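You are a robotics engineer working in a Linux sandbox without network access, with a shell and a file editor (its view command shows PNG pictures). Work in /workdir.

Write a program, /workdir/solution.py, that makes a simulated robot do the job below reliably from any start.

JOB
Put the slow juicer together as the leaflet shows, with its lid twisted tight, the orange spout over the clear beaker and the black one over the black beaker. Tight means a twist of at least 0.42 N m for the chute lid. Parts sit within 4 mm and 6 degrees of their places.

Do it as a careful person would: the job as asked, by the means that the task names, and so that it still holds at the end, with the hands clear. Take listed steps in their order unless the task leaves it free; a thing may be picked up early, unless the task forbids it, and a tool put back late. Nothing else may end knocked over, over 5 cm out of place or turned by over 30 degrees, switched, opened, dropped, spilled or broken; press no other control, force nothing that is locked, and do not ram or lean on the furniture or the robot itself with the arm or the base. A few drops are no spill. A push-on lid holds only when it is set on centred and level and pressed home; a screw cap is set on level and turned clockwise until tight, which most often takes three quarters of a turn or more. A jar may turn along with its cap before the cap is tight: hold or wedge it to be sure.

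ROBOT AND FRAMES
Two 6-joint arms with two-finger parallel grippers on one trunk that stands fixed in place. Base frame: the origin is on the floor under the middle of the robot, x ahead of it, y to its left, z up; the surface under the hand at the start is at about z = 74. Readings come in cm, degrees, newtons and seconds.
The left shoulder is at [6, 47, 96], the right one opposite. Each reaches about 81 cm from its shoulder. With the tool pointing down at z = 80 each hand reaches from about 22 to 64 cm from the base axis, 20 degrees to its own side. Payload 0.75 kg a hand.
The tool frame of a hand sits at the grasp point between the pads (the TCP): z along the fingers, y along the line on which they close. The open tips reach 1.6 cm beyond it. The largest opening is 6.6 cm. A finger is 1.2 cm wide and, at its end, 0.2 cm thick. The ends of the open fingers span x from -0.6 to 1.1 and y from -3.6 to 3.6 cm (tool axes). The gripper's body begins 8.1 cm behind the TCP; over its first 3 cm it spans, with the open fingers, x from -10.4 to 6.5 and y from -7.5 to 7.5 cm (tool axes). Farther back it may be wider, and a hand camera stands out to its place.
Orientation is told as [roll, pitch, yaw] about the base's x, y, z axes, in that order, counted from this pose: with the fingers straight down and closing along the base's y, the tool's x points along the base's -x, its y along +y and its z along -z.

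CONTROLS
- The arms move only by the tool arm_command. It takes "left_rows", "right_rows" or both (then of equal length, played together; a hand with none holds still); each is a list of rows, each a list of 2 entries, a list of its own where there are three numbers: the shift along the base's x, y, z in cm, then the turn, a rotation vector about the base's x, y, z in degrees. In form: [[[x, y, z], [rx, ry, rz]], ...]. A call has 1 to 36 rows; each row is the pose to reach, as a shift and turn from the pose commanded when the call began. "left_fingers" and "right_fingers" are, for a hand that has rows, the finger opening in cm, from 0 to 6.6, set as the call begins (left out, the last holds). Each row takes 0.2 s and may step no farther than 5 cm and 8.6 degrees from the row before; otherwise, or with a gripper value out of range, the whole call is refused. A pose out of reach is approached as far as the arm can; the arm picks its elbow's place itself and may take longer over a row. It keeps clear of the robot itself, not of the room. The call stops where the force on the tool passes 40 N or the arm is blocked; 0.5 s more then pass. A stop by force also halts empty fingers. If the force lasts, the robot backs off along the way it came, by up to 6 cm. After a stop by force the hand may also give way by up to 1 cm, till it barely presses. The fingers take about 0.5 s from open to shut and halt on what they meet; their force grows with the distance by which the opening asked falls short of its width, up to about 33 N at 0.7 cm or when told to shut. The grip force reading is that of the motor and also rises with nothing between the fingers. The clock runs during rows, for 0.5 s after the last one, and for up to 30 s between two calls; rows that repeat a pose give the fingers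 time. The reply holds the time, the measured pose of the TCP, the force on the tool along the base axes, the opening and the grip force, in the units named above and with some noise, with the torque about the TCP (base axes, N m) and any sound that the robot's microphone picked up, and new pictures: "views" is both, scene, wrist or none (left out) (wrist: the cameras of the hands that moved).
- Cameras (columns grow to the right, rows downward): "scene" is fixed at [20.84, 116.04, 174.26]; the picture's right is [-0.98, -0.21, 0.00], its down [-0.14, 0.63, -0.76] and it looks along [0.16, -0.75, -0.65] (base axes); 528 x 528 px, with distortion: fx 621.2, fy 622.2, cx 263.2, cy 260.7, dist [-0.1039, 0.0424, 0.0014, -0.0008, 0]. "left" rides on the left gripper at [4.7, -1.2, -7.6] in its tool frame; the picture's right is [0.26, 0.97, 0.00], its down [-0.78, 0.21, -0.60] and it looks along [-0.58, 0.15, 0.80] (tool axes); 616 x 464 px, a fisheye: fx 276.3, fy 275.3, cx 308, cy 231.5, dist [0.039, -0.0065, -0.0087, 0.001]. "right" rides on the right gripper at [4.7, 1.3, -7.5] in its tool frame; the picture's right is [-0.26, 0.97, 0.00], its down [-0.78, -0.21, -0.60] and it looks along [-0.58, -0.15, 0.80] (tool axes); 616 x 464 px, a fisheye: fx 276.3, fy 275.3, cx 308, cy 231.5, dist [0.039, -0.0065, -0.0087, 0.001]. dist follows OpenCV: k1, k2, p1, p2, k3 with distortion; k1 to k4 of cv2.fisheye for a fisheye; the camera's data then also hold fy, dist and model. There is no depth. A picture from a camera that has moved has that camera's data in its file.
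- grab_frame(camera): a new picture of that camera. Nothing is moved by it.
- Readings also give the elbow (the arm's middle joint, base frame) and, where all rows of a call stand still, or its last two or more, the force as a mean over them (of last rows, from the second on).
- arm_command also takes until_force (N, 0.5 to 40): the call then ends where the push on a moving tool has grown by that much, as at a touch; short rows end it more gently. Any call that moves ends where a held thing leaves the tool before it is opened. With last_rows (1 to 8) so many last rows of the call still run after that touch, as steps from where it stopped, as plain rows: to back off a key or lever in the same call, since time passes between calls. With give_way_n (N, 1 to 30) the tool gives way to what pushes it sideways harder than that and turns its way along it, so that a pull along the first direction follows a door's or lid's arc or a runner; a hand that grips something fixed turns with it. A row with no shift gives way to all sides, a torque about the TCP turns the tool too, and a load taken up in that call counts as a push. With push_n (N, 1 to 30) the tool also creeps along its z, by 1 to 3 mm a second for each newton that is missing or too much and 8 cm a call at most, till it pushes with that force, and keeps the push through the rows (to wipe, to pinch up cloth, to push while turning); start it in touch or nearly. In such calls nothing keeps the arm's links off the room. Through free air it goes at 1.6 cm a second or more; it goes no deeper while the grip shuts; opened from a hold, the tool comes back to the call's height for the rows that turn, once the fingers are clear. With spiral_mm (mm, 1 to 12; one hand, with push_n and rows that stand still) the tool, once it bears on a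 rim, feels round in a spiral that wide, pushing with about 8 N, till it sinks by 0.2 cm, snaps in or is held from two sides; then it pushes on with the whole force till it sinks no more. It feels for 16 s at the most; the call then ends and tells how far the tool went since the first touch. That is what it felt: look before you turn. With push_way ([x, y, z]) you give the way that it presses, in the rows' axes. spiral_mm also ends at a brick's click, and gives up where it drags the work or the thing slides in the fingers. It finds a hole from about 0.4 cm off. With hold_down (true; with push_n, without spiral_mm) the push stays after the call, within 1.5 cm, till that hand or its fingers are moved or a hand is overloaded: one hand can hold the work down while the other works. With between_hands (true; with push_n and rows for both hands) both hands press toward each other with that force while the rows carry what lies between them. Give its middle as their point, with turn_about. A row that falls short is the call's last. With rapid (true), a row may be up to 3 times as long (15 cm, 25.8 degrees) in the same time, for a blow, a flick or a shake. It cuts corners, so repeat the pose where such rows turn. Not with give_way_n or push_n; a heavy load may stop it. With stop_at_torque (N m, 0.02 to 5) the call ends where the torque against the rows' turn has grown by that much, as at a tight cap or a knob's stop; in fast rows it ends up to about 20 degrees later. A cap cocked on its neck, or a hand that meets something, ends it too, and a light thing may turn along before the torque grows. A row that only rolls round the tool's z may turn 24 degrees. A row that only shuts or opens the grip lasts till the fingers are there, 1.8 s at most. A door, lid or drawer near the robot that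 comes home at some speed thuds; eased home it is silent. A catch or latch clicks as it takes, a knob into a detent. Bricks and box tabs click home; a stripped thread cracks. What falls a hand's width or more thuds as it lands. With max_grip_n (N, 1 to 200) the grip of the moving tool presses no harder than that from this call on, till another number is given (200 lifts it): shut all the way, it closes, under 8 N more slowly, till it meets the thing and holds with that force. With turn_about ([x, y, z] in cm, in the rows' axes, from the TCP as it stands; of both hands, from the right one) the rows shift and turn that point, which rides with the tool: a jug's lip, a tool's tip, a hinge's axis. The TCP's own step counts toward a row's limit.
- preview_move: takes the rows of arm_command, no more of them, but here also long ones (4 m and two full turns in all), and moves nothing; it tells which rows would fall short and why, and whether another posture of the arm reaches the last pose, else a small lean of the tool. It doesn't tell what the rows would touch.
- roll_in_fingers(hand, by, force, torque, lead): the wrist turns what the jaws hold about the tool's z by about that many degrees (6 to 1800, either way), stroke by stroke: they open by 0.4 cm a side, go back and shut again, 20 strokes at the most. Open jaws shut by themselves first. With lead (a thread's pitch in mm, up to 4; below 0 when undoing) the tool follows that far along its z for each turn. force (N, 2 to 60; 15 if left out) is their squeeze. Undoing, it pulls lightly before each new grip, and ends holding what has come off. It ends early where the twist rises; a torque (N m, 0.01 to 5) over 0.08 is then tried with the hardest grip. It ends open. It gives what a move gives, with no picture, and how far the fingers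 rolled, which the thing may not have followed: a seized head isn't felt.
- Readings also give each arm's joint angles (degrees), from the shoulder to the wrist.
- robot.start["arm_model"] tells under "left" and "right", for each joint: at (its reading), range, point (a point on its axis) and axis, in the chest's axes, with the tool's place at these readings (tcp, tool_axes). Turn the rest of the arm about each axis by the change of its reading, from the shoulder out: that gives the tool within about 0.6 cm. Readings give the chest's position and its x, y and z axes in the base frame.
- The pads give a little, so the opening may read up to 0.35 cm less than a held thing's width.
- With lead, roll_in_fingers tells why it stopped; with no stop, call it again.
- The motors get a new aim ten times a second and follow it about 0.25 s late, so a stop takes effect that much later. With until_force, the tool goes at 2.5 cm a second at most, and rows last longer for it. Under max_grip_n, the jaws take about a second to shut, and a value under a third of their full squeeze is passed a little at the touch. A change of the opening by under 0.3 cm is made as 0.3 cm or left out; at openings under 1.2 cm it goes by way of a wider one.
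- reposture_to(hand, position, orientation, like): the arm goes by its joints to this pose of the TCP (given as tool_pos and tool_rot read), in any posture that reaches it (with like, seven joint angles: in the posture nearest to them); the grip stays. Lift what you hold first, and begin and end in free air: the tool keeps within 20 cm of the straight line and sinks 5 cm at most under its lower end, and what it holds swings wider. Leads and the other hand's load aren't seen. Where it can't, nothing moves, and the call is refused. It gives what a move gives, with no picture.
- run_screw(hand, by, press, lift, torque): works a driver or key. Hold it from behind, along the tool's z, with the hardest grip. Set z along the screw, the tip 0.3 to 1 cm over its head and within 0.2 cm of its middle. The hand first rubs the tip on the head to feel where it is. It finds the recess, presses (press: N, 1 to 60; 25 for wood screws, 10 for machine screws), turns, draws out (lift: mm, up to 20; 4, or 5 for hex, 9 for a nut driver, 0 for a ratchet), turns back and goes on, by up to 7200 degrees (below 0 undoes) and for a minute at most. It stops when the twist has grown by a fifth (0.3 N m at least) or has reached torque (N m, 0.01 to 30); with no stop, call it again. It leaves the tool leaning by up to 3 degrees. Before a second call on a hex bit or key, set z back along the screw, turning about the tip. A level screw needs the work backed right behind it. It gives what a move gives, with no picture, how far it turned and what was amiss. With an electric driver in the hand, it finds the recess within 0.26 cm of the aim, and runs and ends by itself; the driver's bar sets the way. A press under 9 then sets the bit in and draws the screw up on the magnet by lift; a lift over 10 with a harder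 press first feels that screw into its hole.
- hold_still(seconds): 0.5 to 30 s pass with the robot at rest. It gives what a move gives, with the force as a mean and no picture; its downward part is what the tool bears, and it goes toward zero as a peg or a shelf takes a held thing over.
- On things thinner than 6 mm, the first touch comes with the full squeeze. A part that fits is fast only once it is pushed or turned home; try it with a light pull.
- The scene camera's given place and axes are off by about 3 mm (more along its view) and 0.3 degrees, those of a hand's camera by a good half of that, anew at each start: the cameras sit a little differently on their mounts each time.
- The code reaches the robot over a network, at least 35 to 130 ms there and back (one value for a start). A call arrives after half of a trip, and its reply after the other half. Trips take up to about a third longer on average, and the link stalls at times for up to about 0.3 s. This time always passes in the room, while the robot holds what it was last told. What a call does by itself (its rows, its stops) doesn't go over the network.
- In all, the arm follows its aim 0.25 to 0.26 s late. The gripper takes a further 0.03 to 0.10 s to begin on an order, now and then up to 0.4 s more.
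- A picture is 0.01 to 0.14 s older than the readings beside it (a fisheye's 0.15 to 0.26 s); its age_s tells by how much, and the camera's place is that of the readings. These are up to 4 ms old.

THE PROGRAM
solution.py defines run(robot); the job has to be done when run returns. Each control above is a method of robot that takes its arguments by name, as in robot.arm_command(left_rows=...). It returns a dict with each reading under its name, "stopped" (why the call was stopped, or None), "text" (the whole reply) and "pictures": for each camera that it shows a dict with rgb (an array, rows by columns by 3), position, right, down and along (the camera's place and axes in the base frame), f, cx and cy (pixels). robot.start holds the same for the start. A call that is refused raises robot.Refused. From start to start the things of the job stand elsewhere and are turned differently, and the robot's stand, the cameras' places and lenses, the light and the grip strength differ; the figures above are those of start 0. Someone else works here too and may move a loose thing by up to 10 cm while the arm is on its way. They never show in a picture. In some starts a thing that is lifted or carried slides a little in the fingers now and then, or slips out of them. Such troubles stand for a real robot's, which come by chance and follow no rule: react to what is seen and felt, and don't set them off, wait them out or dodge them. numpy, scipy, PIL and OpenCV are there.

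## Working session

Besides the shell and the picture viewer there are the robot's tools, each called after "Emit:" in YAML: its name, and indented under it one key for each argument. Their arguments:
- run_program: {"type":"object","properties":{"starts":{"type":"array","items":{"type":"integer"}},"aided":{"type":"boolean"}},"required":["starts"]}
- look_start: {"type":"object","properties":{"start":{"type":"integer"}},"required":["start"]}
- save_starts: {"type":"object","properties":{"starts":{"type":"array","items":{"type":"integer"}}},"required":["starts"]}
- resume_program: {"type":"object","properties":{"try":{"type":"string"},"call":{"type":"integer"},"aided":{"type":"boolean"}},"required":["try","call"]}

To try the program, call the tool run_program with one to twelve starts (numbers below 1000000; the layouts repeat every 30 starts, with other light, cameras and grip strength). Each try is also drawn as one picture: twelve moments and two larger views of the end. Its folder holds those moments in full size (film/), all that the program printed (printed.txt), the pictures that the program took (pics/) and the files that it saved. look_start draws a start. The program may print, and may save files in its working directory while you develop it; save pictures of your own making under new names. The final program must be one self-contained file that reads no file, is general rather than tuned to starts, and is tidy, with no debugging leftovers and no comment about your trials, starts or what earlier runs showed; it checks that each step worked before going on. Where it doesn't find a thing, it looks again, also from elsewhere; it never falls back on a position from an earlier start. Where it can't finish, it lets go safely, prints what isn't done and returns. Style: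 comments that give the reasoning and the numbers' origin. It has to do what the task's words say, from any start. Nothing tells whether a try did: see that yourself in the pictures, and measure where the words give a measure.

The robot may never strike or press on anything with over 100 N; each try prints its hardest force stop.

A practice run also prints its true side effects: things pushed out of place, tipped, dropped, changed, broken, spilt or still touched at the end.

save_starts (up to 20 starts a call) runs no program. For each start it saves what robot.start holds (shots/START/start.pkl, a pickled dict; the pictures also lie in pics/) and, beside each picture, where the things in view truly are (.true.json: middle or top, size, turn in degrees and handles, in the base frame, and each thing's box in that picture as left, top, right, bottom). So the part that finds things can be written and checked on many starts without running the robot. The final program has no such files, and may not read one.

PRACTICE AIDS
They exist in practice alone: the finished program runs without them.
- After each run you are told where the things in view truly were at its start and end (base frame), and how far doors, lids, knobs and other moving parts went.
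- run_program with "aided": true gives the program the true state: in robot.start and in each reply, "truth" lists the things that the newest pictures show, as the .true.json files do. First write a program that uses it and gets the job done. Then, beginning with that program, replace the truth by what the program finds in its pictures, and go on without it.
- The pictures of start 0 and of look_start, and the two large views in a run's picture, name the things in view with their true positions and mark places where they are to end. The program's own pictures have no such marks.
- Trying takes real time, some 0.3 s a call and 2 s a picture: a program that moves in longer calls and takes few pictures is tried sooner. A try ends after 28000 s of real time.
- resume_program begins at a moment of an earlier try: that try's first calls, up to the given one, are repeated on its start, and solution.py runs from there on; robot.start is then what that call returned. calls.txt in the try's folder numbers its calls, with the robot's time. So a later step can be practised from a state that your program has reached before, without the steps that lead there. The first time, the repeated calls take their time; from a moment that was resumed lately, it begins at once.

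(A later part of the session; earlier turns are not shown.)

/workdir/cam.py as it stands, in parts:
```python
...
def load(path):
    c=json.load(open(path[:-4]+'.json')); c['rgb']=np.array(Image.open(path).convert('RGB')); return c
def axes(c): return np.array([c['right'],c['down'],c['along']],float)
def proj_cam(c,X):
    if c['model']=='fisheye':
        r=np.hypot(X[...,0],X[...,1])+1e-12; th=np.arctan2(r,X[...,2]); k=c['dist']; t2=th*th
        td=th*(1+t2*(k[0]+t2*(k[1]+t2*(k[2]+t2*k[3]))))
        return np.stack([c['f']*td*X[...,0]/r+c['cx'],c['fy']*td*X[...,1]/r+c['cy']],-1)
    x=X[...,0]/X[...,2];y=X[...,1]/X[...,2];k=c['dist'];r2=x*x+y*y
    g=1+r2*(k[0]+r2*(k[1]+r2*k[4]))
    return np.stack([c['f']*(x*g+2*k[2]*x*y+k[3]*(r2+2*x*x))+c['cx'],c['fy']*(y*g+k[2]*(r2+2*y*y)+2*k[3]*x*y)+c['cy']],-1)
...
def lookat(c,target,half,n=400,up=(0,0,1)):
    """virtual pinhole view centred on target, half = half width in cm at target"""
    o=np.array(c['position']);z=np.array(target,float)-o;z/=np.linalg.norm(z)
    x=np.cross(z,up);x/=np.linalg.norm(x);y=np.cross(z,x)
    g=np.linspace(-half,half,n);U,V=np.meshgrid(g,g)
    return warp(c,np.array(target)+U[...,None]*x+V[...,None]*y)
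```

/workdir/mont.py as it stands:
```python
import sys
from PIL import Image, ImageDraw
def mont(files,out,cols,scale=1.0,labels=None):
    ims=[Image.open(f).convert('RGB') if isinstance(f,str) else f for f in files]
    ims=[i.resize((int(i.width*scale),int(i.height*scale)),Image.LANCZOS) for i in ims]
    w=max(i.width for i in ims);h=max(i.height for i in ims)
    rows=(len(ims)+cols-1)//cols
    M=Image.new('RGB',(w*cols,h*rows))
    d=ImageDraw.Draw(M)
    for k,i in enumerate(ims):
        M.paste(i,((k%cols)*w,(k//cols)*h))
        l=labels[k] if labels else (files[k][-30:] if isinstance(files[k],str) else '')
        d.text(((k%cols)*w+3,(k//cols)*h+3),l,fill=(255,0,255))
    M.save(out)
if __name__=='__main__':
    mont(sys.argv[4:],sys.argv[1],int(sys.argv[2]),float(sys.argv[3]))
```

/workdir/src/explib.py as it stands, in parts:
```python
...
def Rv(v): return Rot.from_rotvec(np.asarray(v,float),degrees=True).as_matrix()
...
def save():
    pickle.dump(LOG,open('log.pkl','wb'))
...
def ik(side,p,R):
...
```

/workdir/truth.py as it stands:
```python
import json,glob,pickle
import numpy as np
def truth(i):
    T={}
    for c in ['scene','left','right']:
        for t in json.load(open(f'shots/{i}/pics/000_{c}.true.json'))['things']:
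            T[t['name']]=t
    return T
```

```bash
cd /workdir; cut -c1-135 runs/005_start15/printed.txt | head -48; python3 -c "
from mont import *
from cam import *
import pickle
from truth import truth
T=truth(15)
L=[l for l in pickle.load(open('runs/005_start15/log.pkl','rb')) if l['tag']]
ims=[];lab=[]
for l in L:
    n=l['tag'].split('|')[0]; c=l['rep']['pictures'][l['side']]; t=T[n]
    ims.append(Image.fromarray(lookat(c,t['centre'],max(t['size'][1],t['size'][2])*0.75+0.7,380,up=-np.array(c['down'])*-1))); lab.append(l['tag'])
mont(ims[:20],'v/m.png',5,1.0,lab[:20]);mont(ims[20:],'v/m2.png',5,1.0,lab[20:])
"
```

```text
           t=0.8 cmd [ 31.55  16.04 102.79] [ 0.9  0.8 -0.1] err [0.01 0.02 0.01] [0. 0. 0.] F [1.  0.8 0.7] T [0.1  0.04 0.01] w 6.6 0
           t=4.4 cmd [35.29 57.23 93.  ] [ 0.  0. 17.] err [-0.6  -0.36  0.16] [-0.9  0.  -0. ] F [-5.  -3.  -0.9] T [0.03 0.08 0.07] w
chute lid|0 t=6.0 cmd [35.29 57.23 86.  ] [ 0.  0. 17.] err [ 0.02 -0.13  0.66] [-0.7 -0.7 -0.2] F [ 1.3 -0.7  2.7] T [0.04 0.11 0.07] 
chute lid|20 t=7.6 cmd [29.85 55.57 84.07] [  0. -20.  17.] err [-0.2  -0.23  0.39] [-1.3  0.  -0.7] F [ 6.2  0.5 -2.4] T [-0.07  0.12 
           t=8.8 cmd [29.85 55.57 93.  ] [  0. -20.  17.] err [-0.65 -0.28 -0.14] [-1.2  0.5 -0.7] F [ 0.1  0.7 -4.6] T [-0.01 -0.05 -0
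           t=11.2 cmd [47.69 36.89 93.  ] [  0.    0.  -15.2] err [-0.38  0.27  0.04] [-0.9  0.6  0.4] F [-8.4  2.2 -1.1] T [ 0.06 -0.0
juicing chamber|0 t=12.8 cmd [47.69 36.89 86.9 ] [  0.    0.  -15.2] err [-0.07  0.2   0.47] [-1.  -0.   0.2] F [0.  0.3 3.5] T [0.11 0
juicing chamber|20 t=14.4 cmd [42.2  38.38 84.97] [  0.  -20.  -15.2] err [-0.35 -0.21 -0.25] [-0.7  1.2 -0.4] F [ 7.2 -3.  -1.5] T [0.
juicing chamber|45 t=15.7 cmd [39.96 38.99 84.45] [  0.  -45.  -15.2] err [ 0.74 -0.54  0.24] [ 2.6 11.9 -1.3] F [ 5.9 -3.7 -2.3] T [-0
skip pulp beaker 0 None
           t=17.3 cmd [39.96 38.99 93.  ] [  0.  -45.  -15.2] err [ 0.38 -0.45 -0.18] [ 2.4 12.3 -0.9] F [ 0.8 -0.2 -5.6] T [-0.01 -0.1
           t=19.5 cmd [59.93 52.25 93.  ] [  0.  -20.    4.3] err [ 0.71 -0.45 -0.03] [-1.9 11.9 -0.7] F [-10.4  -1.2  -1.3] T [-0.05  
pulp beaker|20 t=21.1 cmd [59.93 52.25 84.07] [  0.  -20.    4.3] err [ 0.74 -0.36  0.37] [-1.8 11.4 -0.2] F [-0.8  1.   2.7] T [ 0.01 
pulp beaker|45 t=22.9 cmd [57.62 52.07 83.55] [  0.  -45.    4.3] err [ 0.54 -0.62 -0.82] [-1.5 12.5 -0.8] F [ 9.4  1.8 -3.7] T [ 0.   
           t=24.3 cmd [57.62 52.07 93.  ] [  0.  -45.    4.3] err [ 0.37 -0.71 -1.31] [-1.6 13.1 -0.9] F [ 0.8 -0.2 -4.7] T [-0.02 -0.1
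           t=27.5 cmd [27.54 31.22 93.  ] [  0.    0.  -38.8] err [ 1.3  -0.28  0.45] [ 6.4  9.2 -0. ] F [ 4.6 -1.6 -0.3] T [-0.03 -0.1
shaft seal|0 t=29.5 cmd [27.54 31.22 80.4 ] [  0.    0.  -38.8] err [ 1.19 -0.2   0.99] [6.1 9.1 0.1] F [1.3 0.  4. ] T [ 0.11  0.04 -0
skip shaft seal 20 [  33.96777545   -0.40614852  164.02185493  154.96645451    3.91675344
 -159.57452712]
           t=31.1 cmd [27.54 31.22 93.  ] [  0.    0.  -38.8] err [ 0.81  0.05 -0.04] [ 7.  10.3  0.1] F [ 0.5  1.1 -5.2] T [-0.01 -0.1
           t=32.7 cmd [29.86 19.38 93.  ] [  0.    0.  -51.1] err [0.7  0.04 0.44] [8.4 8.1 0.5] F [-4.9  5.2 -1.3] T [-0.1  -0.03  0.1
feed funnel|0 t=34.5 cmd [29.86 19.38 82.8 ] [  0.    0.  -51.1] err [ 1.03 -0.26  0.89] [8.  7.6 0.3] F [ 1.  -1.7  2.3] T [0.03 0.1  
feed funnel|20 t=36.1 cmd [26.29 23.8  80.87] [  0.  -20.  -51.1] err [ 0.89 -0.21  0.42] [ 8.5  8.5 -0.3] F [ 3.  -6.2 -3.5] T [0.09 0
           t=37.7 cmd [26.29 23.8  93.  ] [  0.  -20.  -51.1] err [0.73 0.02 0.14] [ 8.9  8.7 -0.7] F [ 0.3 -0.5 -4.3] T [-0.05 -0.01 -
           t=39.7 cmd [27.66  3.66 93.  ] [  0.    0.  -64.9] err [1.02 0.   0.01] [10.2  5.8  0.5] F [-5.7  9.8 -2.5] T [ 0.01 -0.1   
auger|0    t=41.1 cmd [27.66  3.66 87.1 ] [  0.    0.  -64.9] err [ 1.05 -0.12  0.52] [9.7 5.7 0.3] F [ 0.7 -1.4  2.5] T [ 0.12 -0.04  
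auger|20   t=42.8 cmd [25.24  8.81 85.17] [  0.  -20.  -64.9] err [ 0.65 -0.04 -0.37] [10.9  6.4 -0.5] F [ 3.6 -8.6 -1.7] T [ 0.14 -0.0
auger|45   t=44.6 cmd [24.26 10.9  84.65] [ -0.  -45.  -64.9] err [ 0.68 -0.11 -0.04] [10.7  5.9 -1. ] F [ 2.9 -6.2 -3.5] T [ 0.09  0.1
           t=45.8 cmd [24.26 10.9  93.  ] [ -0.  -45.  -64.9] err [ 0.64  0.06 -0.51] [11.2  6.1 -1.1] F [ 1.3 -0.3 -5.3] T [-0.13 -0.0
           t=48.2 cmd [47.66  4.83 95.38] [  0.  -15.  -46.5] err [-0.58 -0.17 -0.27] [ 6.5  7.8 -1.7] F [-9.   9.3 -1.7] T [-0.08 -0.0
slow juicer base|15 t=49.4 cmd [47.66  4.83 95.38] [  0.  -15.  -46.5] err [-0.57 -0.17 -0.24] [ 6.5  7.8 -1.7] F [-8.7  8.1 -2.4] T [-
slow juicer base|20 t=51.2 cmd [42.5  10.27 90.97] [ -0.  -20.  -46.5] err [-0.67 -0.09 -1.2 ] [ 7.4  8.3 -1.5] F [ 6.  -6.9 -1.9] T [ 
slow juicer base|50 t=53.2 cmd [41.01 11.84 89.22] [  0.  -50.  -46.5] err [-0.72  0.04 -0.65] [ 7.5  7.8 -1.9] F [ 4.9 -6.6 -3.2] T [ 
slow juicer base|50 t=55.5 cmd [35.03 10.12 92.22] [  0.  -50.   -6.5] err [-0.28  0.61  0.08] [ 2.   9.4 -1.5] F [-2.6  6.6  0. ] T [ 
           t=56.3 cmd [35.03 10.12 93.  ] [  0.  -50.   -6.5] err [-0.3   0.58 -0.5 ] [ 2.1  9.7 -1.2] F [-0.9  4.  -3.4] T [-0.11 -0.0
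           t=58.3 cmd [45.71 16.88 93.  ] [  0.  -15.  -38.6] err [-0.76  0.33 -0.12] [ 5.5  8.4 -1.1] F [-6.8  4.6 -0.8] T [ 0.04 -0.0
slow juicer base|15 t=59.7 cmd [45.71 16.88 89.38] [  0.  -15.  -38.6] err [-0.39 -0.01  0.4 ] [ 5.2  8.1 -1.3] F [ 1.2 -0.8  2.9] T [0
           t=61.9 cmd [ 35.  30. 104.] [ -0. -30. -20.] err [-0.3  -0.27 -0.05] [ 2.8  9.5 -2.3] F [ 4.6 -3.9  2.3] T [-0.06 -0.07 -0.0
juice beaker|10 t=64.5 cmd [ 37.53 -10.51  88.03] [ -0.  -10.   50.7] err [-0.29 -0.04  0.41] [0.8 0.7 0.3] F [-0.5  1.1  3.1] T [-0.1 
juice beaker|20 t=66.1 cmd [ 33.13 -15.89  84.16] [  0.  -20.   50.7] err [-0.64 -0.08 -0.21] [-0.5  1.5  0.6] F [ 5.3  6.  -2.8] T [-0
juice beaker|50 t=67.5 cmd [ 31.73 -17.6   83.38] [ -0.  -50.   50.7] err [0.29 0.92 0.29] [-12.5  11.4   1.1] F [ 3.4  5.9 -3.4] T [-0
           t=68.9 cmd [ 31.73 -17.6   93.  ] [ -0.  -50.   50.7] err [ 0.13  0.61 -0.27] [-13.   11.7   1.4] F [-0.4  0.5 -5.1] T [ 0.0
           t=70.9 cmd [ 42.2  -30.92  93.  ] [ -0.  -10.   25.8] err [0.33 0.98 0.61] [-6.3 15.2  0.4] F [-7.1 -3.9 -1.4] T [0.08 0.01 
food pusher|10 t=72.4 cmd [ 42.2  -30.92  89.23] [ -0.  -10.   25.8] err [0.69 1.11 0.92] [-6.1 14.6  0.3] F [-0.4  0.8  2.7] T [ 0.04 
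food pusher|20 t=74.0 cmd [ 35.95 -33.95  85.36] [ -0.  -20.   25.8] err [0.59 1.   0.51] [-6.4 15.8  0.4] F [ 6.4  3.7 -1.9] T [-0.09 
           t=75.2 cmd [ 35.95 -33.95  93.  ] [ -0.  -20.   25.8] err [0.29 0.85 0.07] [-6.5 16.3  0.7] F [ 0.1  1.2 -4.6] T [ 0.05 -0.0
           t=77.3 cmd [ 54.77 -29.86  93.  ] [  0.  -10.   20.8] err [0.38 1.22 0.4 ] [-5.1 15.9  0.7] F [-14.7  -5.4  -2.2] T [ 0.04 -
strainer cone|10 t=78.7 cmd [ 54.77 -29.86  88.23] [  0.  -10.   20.8] err [0.56 1.26 0.73] [-4.8 15.4  0.5] F [ 0.5 -0.5  2.8] T [-0.0
```

View /workdir/v/m.png

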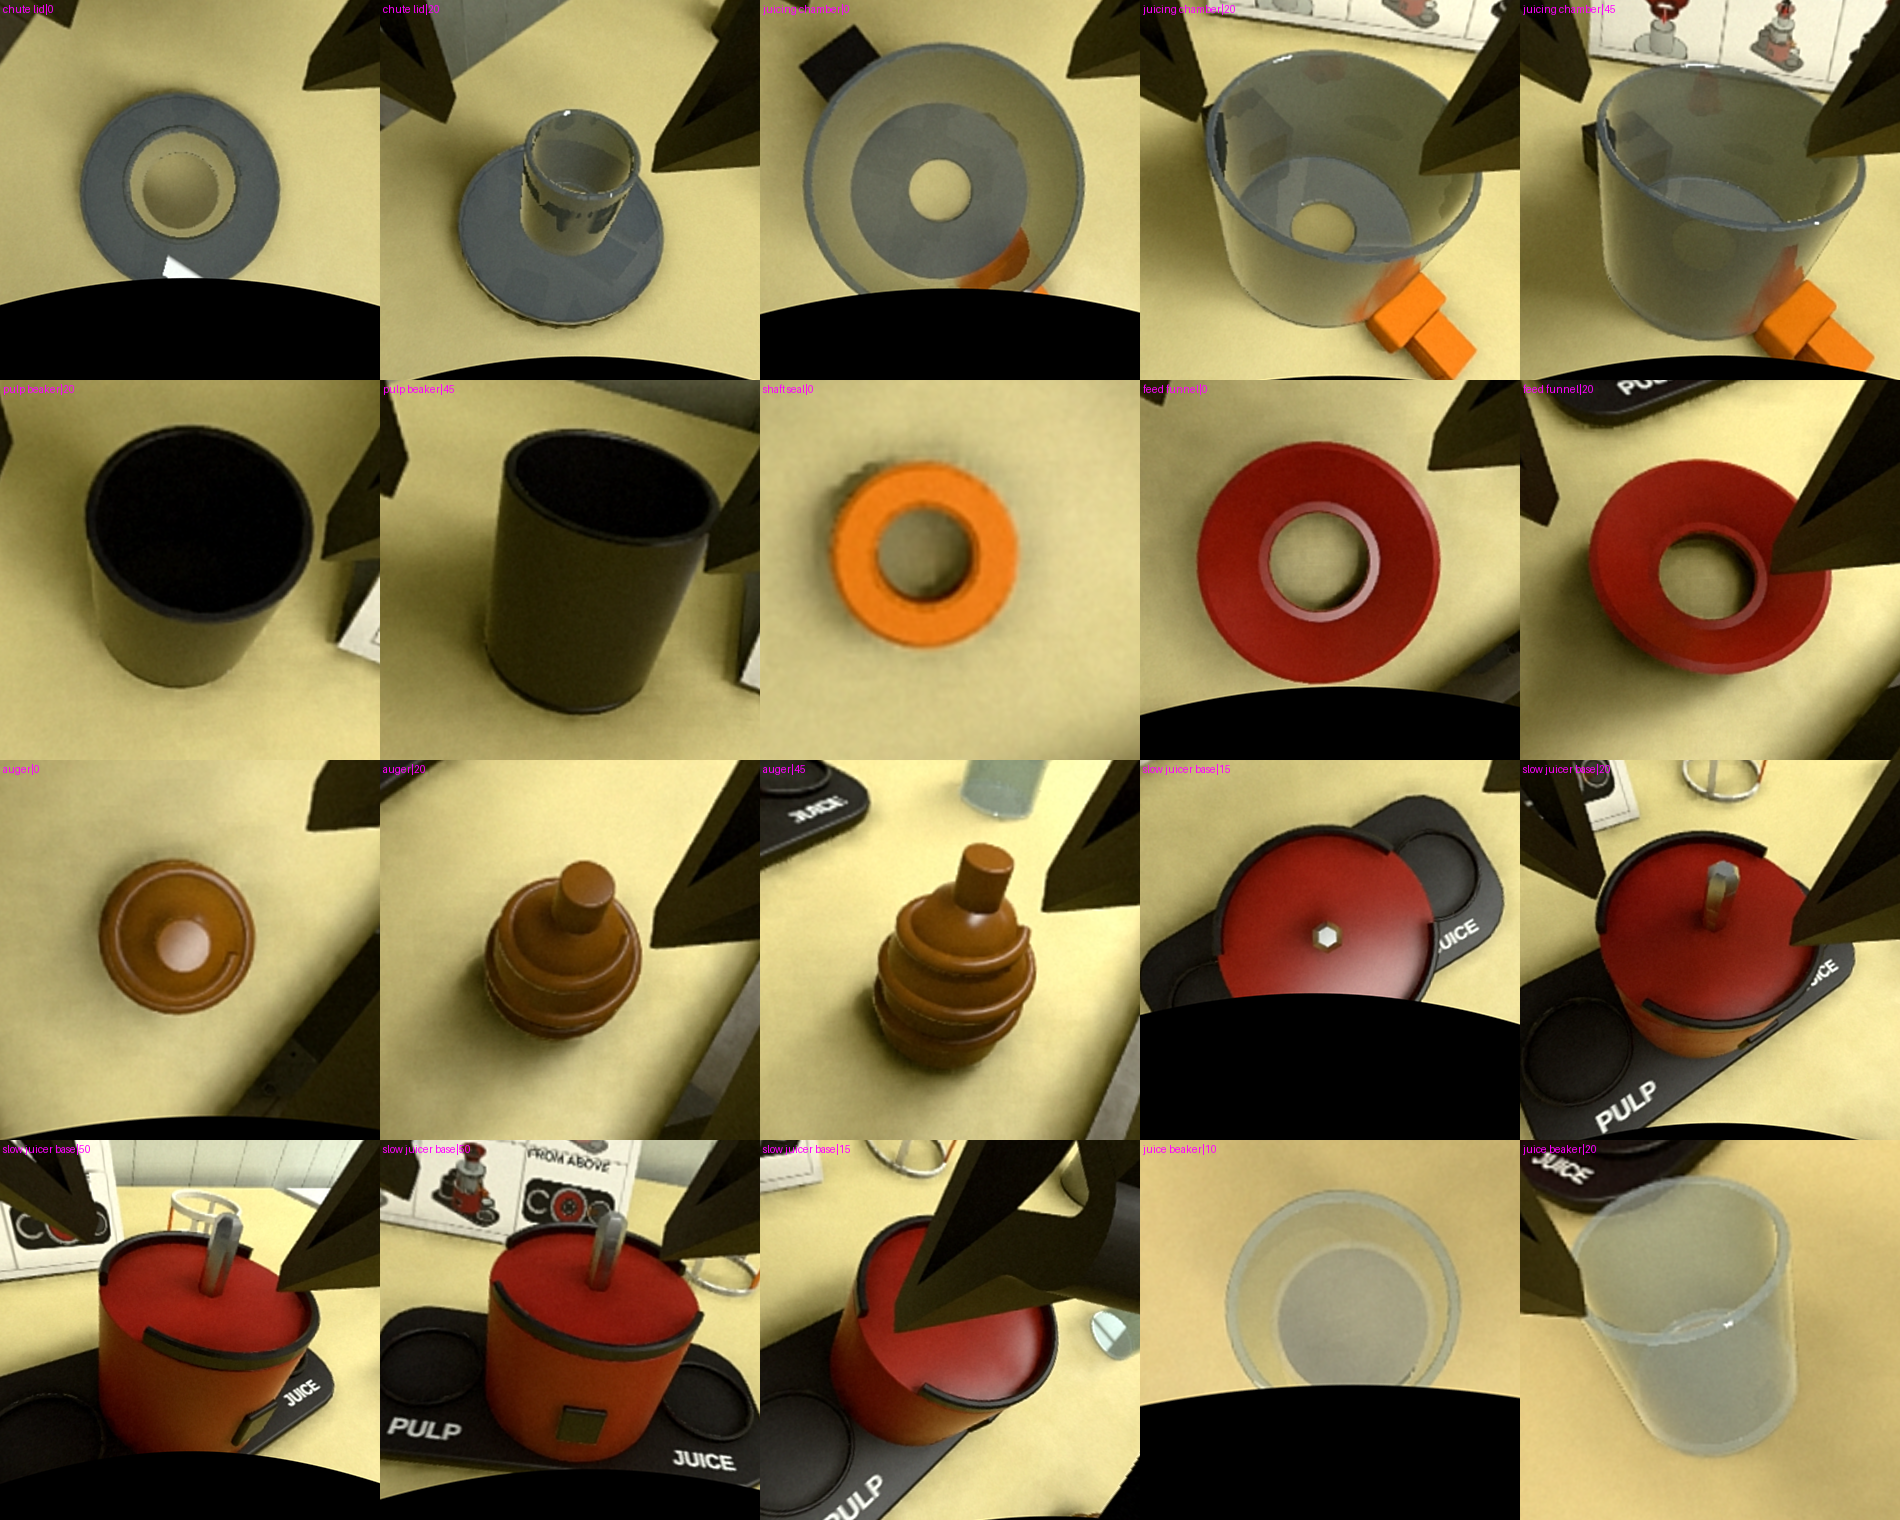

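View /workdir/v/m2.png

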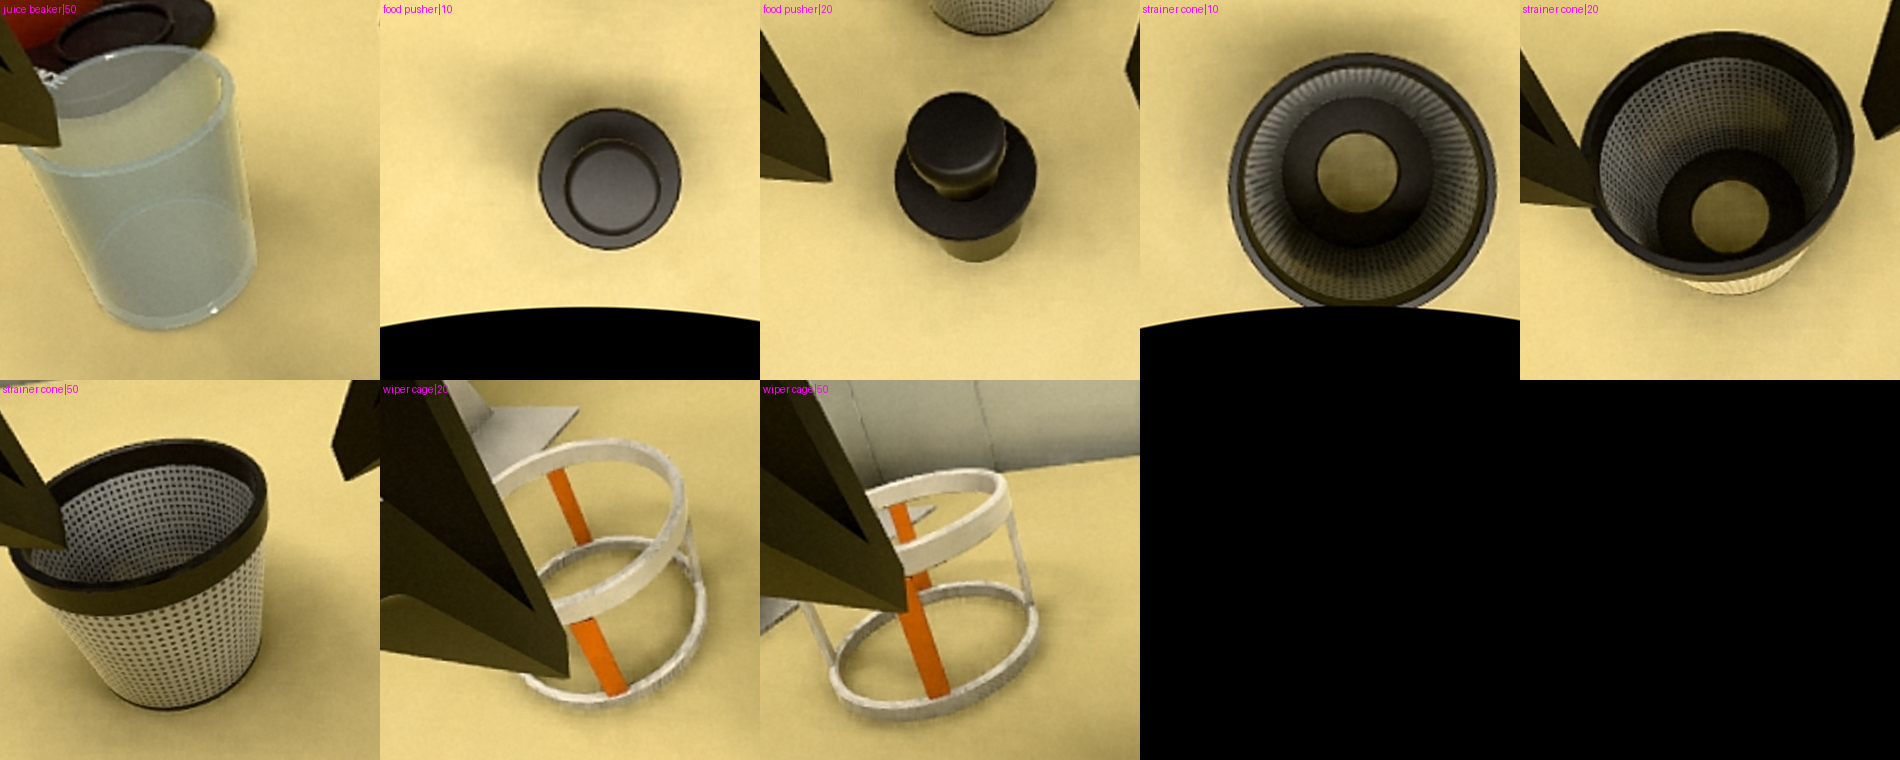

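```bash
cd /workdir; python3 -c "
import pickle,numpy as np,sys
sys.path.insert(0,'src')
from explib import *
np.set_printoptions(precision=1,suppress=True)
for run in ('004','005'):
  L=pickle.load(open('runs/%s_start15/log.pkl'%run,'rb'))
  std=set(L[0]['rep'].keys())|{'right joints allow a turn about the tool\'s z of','left joints allow a turn about the tool\'s z of'}
  for i,l in enumerate(L):
    r=l['rep']
    ex={k:v for k,v in r.items() if k not in std}
    if ex: print(i,l['tag'],ex,r[l['side']+'_joint angles'],'prev',L[i-1]['rep'][l['side']+'_joint angles'],ik(l['side'],l['cp'],l['cR']))
print(L[8]['rep']['text'])
"
```

```text
2  {'left_mean force': [-10.17, 0.94, -1.24], 'right_mean force': [-0.29, -0.39, 0.46]} [7.3, 27.4, 0.0, 76.2, -10.3, 27.9, 13.9] prev [36.9, 6.6, 0.0, 98.9, -44.2, 39.9, 62.3] [  7.5  27.7  74.8 -12.1  28.3  15.5]
3  {'left_mean force': [-10.7, 4.25, -0.83], 'right_mean force': [-0.01, 0.08, 0.44]} [18.7, 32.6, 0.0, 67.7, -24.3, 34.6, 32.4] prev [7.3, 27.4, 0.0, 76.2, -10.3, 27.9, 13.9] [ 18.9  32.7  66.3 -25.5  35.2  33.7]
4  {'left_mean force': [-12.36, 7.47, -1.39], 'right_mean force': [0.19, -0.18, 0.42]} [29.0, 43.4, 0.0, 48.5, -29.6, 46.7, 40.5] prev [18.7, 32.6, 0.0, 67.7, -24.3, 34.6, 32.4] [ 29.1  43.8  46.6 -30.3  47.6  41.2]
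5  {'left hand out of reach, approached as far as the arm can': 'row 3 (row 3: the arm is stretched; short by 1.4 cm and 0.0 degrees)'} [34.3, 61.8, 0.0, 13.7, -28.1, 63.9, 36.7] prev [29.0, 43.4, 0.0, 48.5, -29.6, 46.7, 40.5] None
6  {'left_mean force': [13.19, -8.83, -2.18], 'right_mean force': [0.34, -0.5, 0.05]} [36.3, 47.5, 0.0, 57.7, -42.7, 40.9, 59.7] prev [34.3, 61.8, 0.0, 13.7, -28.1, 63.9, 36.7] [ 39.9  54.2  41.5 -40.2  49.6  57. ]
7  {'left_mean force': [10.3, -6.04, -3.29], 'right_mean force': [-0.08, -0.18, 0.25]} [27.2, 35.9, 0.0, 78.7, -45.9, 27.9, 60.8] prev [36.3, 47.5, 0.0, 57.7, -42.7, 40.9, 59.7] [ 31.2  38.8  70.6 -45.6  33.8  61.6]
8  {'left_mean force': [8.84, -3.79, -4.1], 'right_mean force': [0.08, -0.15, -0.17]} [15.5, 29.5, 0.0, 89.9, -40.7, 17.0, 49.5] prev [27.2, 35.9, 0.0, 78.7, -45.9, 27.9, 60.8] [ 20.5  30.3  85.8 -45.6  22.   56.9]
9  {'left_mean force': [10.57, -1.5, -2.56], 'right_mean force': [-0.13, -0.16, -0.03]} [2.7, 26.4, 0.0, 94.5, -5.3, 10.9, 6.9] prev [15.5, 29.5, 0.0, 89.9, -40.7, 17.0, 49.5] [  8.1  26.   93.2 -29.5  12.7  34.1]
10  {'left hand out of reach, approached as far as the arm can': "row 3 (row 3: the arm can't take that pose from this posture; short by 2.0 cm and 0.0 degrees)"} [2.6, 26.1, 0.0, 103.8, -16.9, 1.7, 18.3] prev [2.7, 26.4, 0.0, 94.5, -5.3, 10.9, 6.9] [   8.9   26.3  105.8 -104.6    7.   110.4]
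11  {'left_mean force': [-6.55, 2.45, 3.33], 'right_mean force': [0.13, -0.4, 0.19]} [16.3, 27.2, 0.0, 100.7, -72.6, 12.1, 82.6] prev [2.6, 26.1, 0.0, 103.8, -16.9, 1.7, 18.3] [ 22.2  30.2  98.6 -78.9  17.2  93.1]
12  {'left_mean force': [-7.55, 4.24, 1.7], 'right_mean force': [-0.26, -0.12, 0.29]} [28.7, 33.6, 0.0, 89.4, -63.3, 23.4, 80.5] prev [16.3, 27.2, 0.0, 100.7, -72.6, 12.1, 82.6] [ 33.6  37.7  84.4 -64.2  28.1  84.3]
13  {'left_mean force': [-8.22, 7.03, 1.43], 'right_mean force': [-0.52, -0.15, 0.21]} [38.4, 43.7, 0.0, 70.5, -53.4, 35.4, 74.3] prev [28.7, 33.6, 0.0, 89.4, -63.3, 23.4, 80.5] [ 42.5  49.7  61.1 -52.4  40.8  75. ]
8 juicing chamber|45 {'left hand out of reach, approached as far as the arm can': "row 3 (row 3: the arm can't take that pose from this posture; short by 0.5 cm and 5.0 degrees)"} [12.2, 2.5, 0.0, 141.4, 40.4, 4.5, -43.6] prev [12.8, 6.8, 0.0, 128.9, 4.5, 25.5, -6.4] [  11.9    3.4  150.8  172.9   19.3 -175.6]
26  {'left hand out of reach, approached as far as the arm can': 'row 9 (row 9: the arm is stretched; short by 1.4 cm and 2.0 degrees)'} [45.3, 56.0, 0.0, 20.2, 1.6, 99.1, -2.5] prev [60.5, -1.4, 0.0, 125.4, 9.1, 24.2, -12.4] [45.2 40.8 49.5  0.3 74.7 -1.3]
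37 juice beaker|50 {'right hand out of reach, approached as far as the arm can': "row 3 (row 3: the arm can't take that pose from this posture; short by 0.3 cm and 4.0 degrees)"} [48.0, 10.2, 0.0, 133.1, 36.8, 4.8, -39.4] prev [48.7, 13.6, 0.0, 120.5, 3.6, 27.3, -5.5] [  47.6   12.6  145.   174.8   27.7 -177.4]
48  {'right hand out of reach, approached as far as the arm can': 'row 8 (row 8: the arm is stretched; short by 1.0 cm and 1.0 degrees)'} [31.0, 60.4, 0.0, 16.1, 0.2, 93.4, -0.1] prev [19.3, 2.4, 0.0, 120.5, 5.0, 24.9, -6.3] None
t: 15.7
left_tool_pos: [40.7, 38.45, 84.69]
left_tool_rot: [-0.9, -32.8, -16.0]
left_wrist_force: [5.9, -3.7, -2.3]
left_torque: [-0.05, 0.12, -0.01]
left_width: 6.6
left_finger_force: 0.0
left_joint angles: [12.2, 2.5, 0.0, 141.4, 40.4, 4.5, -43.6]
left_elbow: [13.09, 45.52, 125.69]
left hand out of reach, approached as far as the arm can: row 3 (row 3: the arm can't take that pose from this posture; short by 0.5 cm and 5.0 degrees)
right_tool_pos: [32.43, -14.16, 105.25]
right_tool_rot: [-0.8, 0.7, 0.2]
right_wrist_force: [-0.4, -0.6, 0.6]
right_torque: [-0.02, 0.03, 0.01]
right_width: 6.6
right_finger_force: 0.1
right_joint angles: [51.2, 13.0, 0.0, 74.4, 0.1, 93.7, 50.9]
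right_elbow: [13.89, -37.19, 123.89]
left joints allow a turn about the tool's z of: [130.0, -240.0]
chest position: [-0.01, 0.0, 95.99]
chest axes: [[1.0, 0.0, 0.0], [0.0, 1.0, 0.0], [0.0, 0.0, 1.0]]
```

```bash
cd /workdir
cat > fit0.py <<'E'
# development: joint fit of dims and camera corrections
import numpy as np, cv2
from cam import *
from kin import Rv, rv
from scipy.optimize import least_squares
def prep(c):
    if 'F' not in c:
        c['F']=cv2.GaussianBlur(np.sqrt(c['rgb'].astype(np.float32)+8),(0,0),0.6)
    return c
def hidden(o,P,segs,eps=0.06):
    """o camera, P points (object frame), segs (r1,z1,r2,z2)"""
    D=o-P; L=np.linalg.norm(D,axis=1); D=D/L[:,None]; h=np.zeros(len(P),bool)
    for r1,z1,r2,z2 in segs:
        if abs(z2-z1)<1e-6:
            t=(z1-P[:,2])/np.where(abs(D[:,2])<1e-9,1e-9,D[:,2]); r=np.hypot(P[:,0]+t*D[:,0],P[:,1]+t*D[:,1])
            h|=(t>eps)&(t<L)&(r>min(r1,r2))&(r<max(r1,r2)); continue
        k=(r2-r1)/(z2-z1); r0=r1+k*(P[:,2]-z1); rd=k*D[:,2]
        a=D[:,0]**2+D[:,1]**2-rd**2; b=P[:,0]*D[:,0]+P[:,1]*D[:,1]-r0*rd; cc=P[:,0]**2+P[:,1]**2-r0**2
        disc=b*b-a*cc; s=np.sqrt(np.maximum(disc,0)); a=np.where(abs(a)<1e-9,1e-9,a)
        for t in ((-b-s)/a,(-b+s)/a):
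            z=P[:,2]+t*D[:,2]; h|=(disc>1e-4)&(t>eps)&(t<L)&(z>min(z1,z2))&(z<max(z1,z2))
    return h
def samples(M,o):
    """M: rings [(r,z[,a0,a1,cx,cy])], limbs [(r1,z1,r2,z2)], lines"""
    P=[];T=[];I=[];k=0
    for g in M.get('rings',[]):
        r,z,a0,a1,cx,cy=tuple(g)+(0,360,0,0)[len(g)-2:]
        a=np.radians(np.linspace(a0,a1,max(6,int((a1-a0)/5)),endpoint=False))
        P.append(np.c_[cx+r*np.cos(a),cy+r*np.sin(a),0*a+z]);T.append(np.c_[-np.sin(a),np.cos(a),0*a]);I.append(np.full(len(a),k));k+=1
    for r1,z1,r2,z2 in M.get('limbs',[]):
        kk=(r2-r1)/(z2-z1); d=np.hypot(o[0],o[1]); x=(r1+kk*(o[2]-z1))/d
        ok=abs(x)<0.99
        for s in (-1,1):
            a=np.arctan2(o[1],o[0])+s*np.arccos(np.clip(x,-1,1)); u=np.linspace(0.1,0.9,12)
            r=r1+(r2-r1)*u; P.append(np.c_[r*np.cos(a),r*np.sin(a),z1+(z2-z1)*u]); t=np.array([kk*np.cos(a),kk*np.sin(a),1]); T.append(np.tile(t/np.linalg.norm(t),(12,1))); I.append(np.full(12,k if ok else -1))
        k+=1
    for p,q in M.get('lines',[]):
        p=np.array(p,float);q=np.array(q,float);u=np.linspace(0.08,0.92,14)[:,None]
        P.append(p+(q-p)*u);T.append(np.tile((q-p)/np.linalg.norm(q-p),(14,1)));I.append(np.full(14,k));k+=1
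    return np.vstack(P),np.vstack(T),np.concatenate(I)
def campose(c,d):
    """d: rotation (deg) about the camera, shift"""
    return axes(c)@Rv(d[:3]).T, np.array(c['position'])+d[3:]
def geom(c,d,M,pose):
    A,o=campose(c,d); Ro,po=pose; ol=Ro.T@(o-po)
    P,T,I=samples(M,ol)
    f=lambda X:proj_cam(c,(X@Ro.T+po-o)@A.T)
    uv=f(P); t=f(P+0.01*T)-uv; t/=np.linalg.norm(t,axis=1)[:,None]+1e-12
    return uv,t,P,I,ol
def search(c,uv,t,w):
    F=prep(c)['F']; n=np.c_[-t[:,1],t[:,0]]; s=np.arange(-w-1,w+1.01,0.5)
    acc=0
    for a in (-1.5,0,1.5):
        X=(uv[:,None]+a*t[:,None]+s[None,:,None]*n[:,None]).astype(np.float32)
        acc=acc+cv2.remap(F,X[...,0],X[...,1],cv2.INTER_LINEAR,borderMode=cv2.BORDER_REPLICATE)/3
    g=np.linalg.norm(acc[:,2:]-acc[:,:-2],axis=2); s=s[1:-1]
    pk=(g[:,1:-1]>=g[:,2:])&(g[:,1:-1]>g[:,:-2]); sc=np.where(pk,np.minimum(g[:,1:-1],1.5)*np.exp(-0.5*(s[1:-1]/(0.6*w))**2),0)
    j=sc.argmax(1)+1;i=np.arange(len(j)); a,b,cc=g[i,j-1],g[i,j],g[i,j+1]
    off=s[j]+0.25*(a-cc)/np.minimum(a-2*b+cc,-1e-6)
    return uv+n*off[:,None],n,np.where(sc.max(1)>0,b,0)
def vis(c,uv,P,I,ol,M):
    ok=(I>=0)&~hidden(ol,P,M.get('solid',[]))&(uv[:,0]>3)&(uv[:,1]>3)&(uv[:,0]<c['rgb'].shape[1]-4)&(uv[:,1]<c['rgb'].shape[0]-4)
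    if 'mask' in c:
        u=np.clip(np.round(uv).astype(int),0,[c['rgb'].shape[1]-1,c['rgb'].shape[0]-1]); ok&=c['mask'][u[:,1],u[:,0]]
    return ok
def draw(c,d,items,S=3,pad=12):
    im=cv2.resize(c['rgb'],None,fx=S,fy=S,interpolation=cv2.INTER_CUBIC); im=(255*(im/255.)**0.75).astype(np.uint8); U=[]
    for M,pose in items:
        uv,t,P,I,ol=geom(c,d,M,pose); ok=vis(c,uv,P,I,ol,M); U.append(uv[ok])
        for u in uv[ok]: cv2.circle(im,(int((u[0]+.5)*S*16-8),int((u[1]+.5)*S*16-8)),16,(0,255,255),-1,cv2.LINE_AA,4)
    U=np.vstack(U); lo=np.maximum(U.min(0)-pad,0).astype(int)*S; hi=(U.max(0)+pad).astype(int)*S
    return Image.fromarray(im[lo[1]:hi[1],lo[0]:hi[0]][::-1,::-1])
E
python3 -c "
import pickle,glob,numpy as np,cv2
from PIL import Image
from mont import mont
out=[]
for side in ('left','right'):
    ims=[pickle.load(open('shots/%d/start.pkl'%i,'rb'))['pictures'][side]['rgb'] for i in range(40)]
    m=np.percentile(np.array(ims).max(3),80,axis=0).astype(np.uint8); np.save('v/p80_%s.npy'%side,m)
    out.append(Image.fromarray(m))
mont(out,'v/m.png',2,1.5)
"
```

```text
(no output)
```

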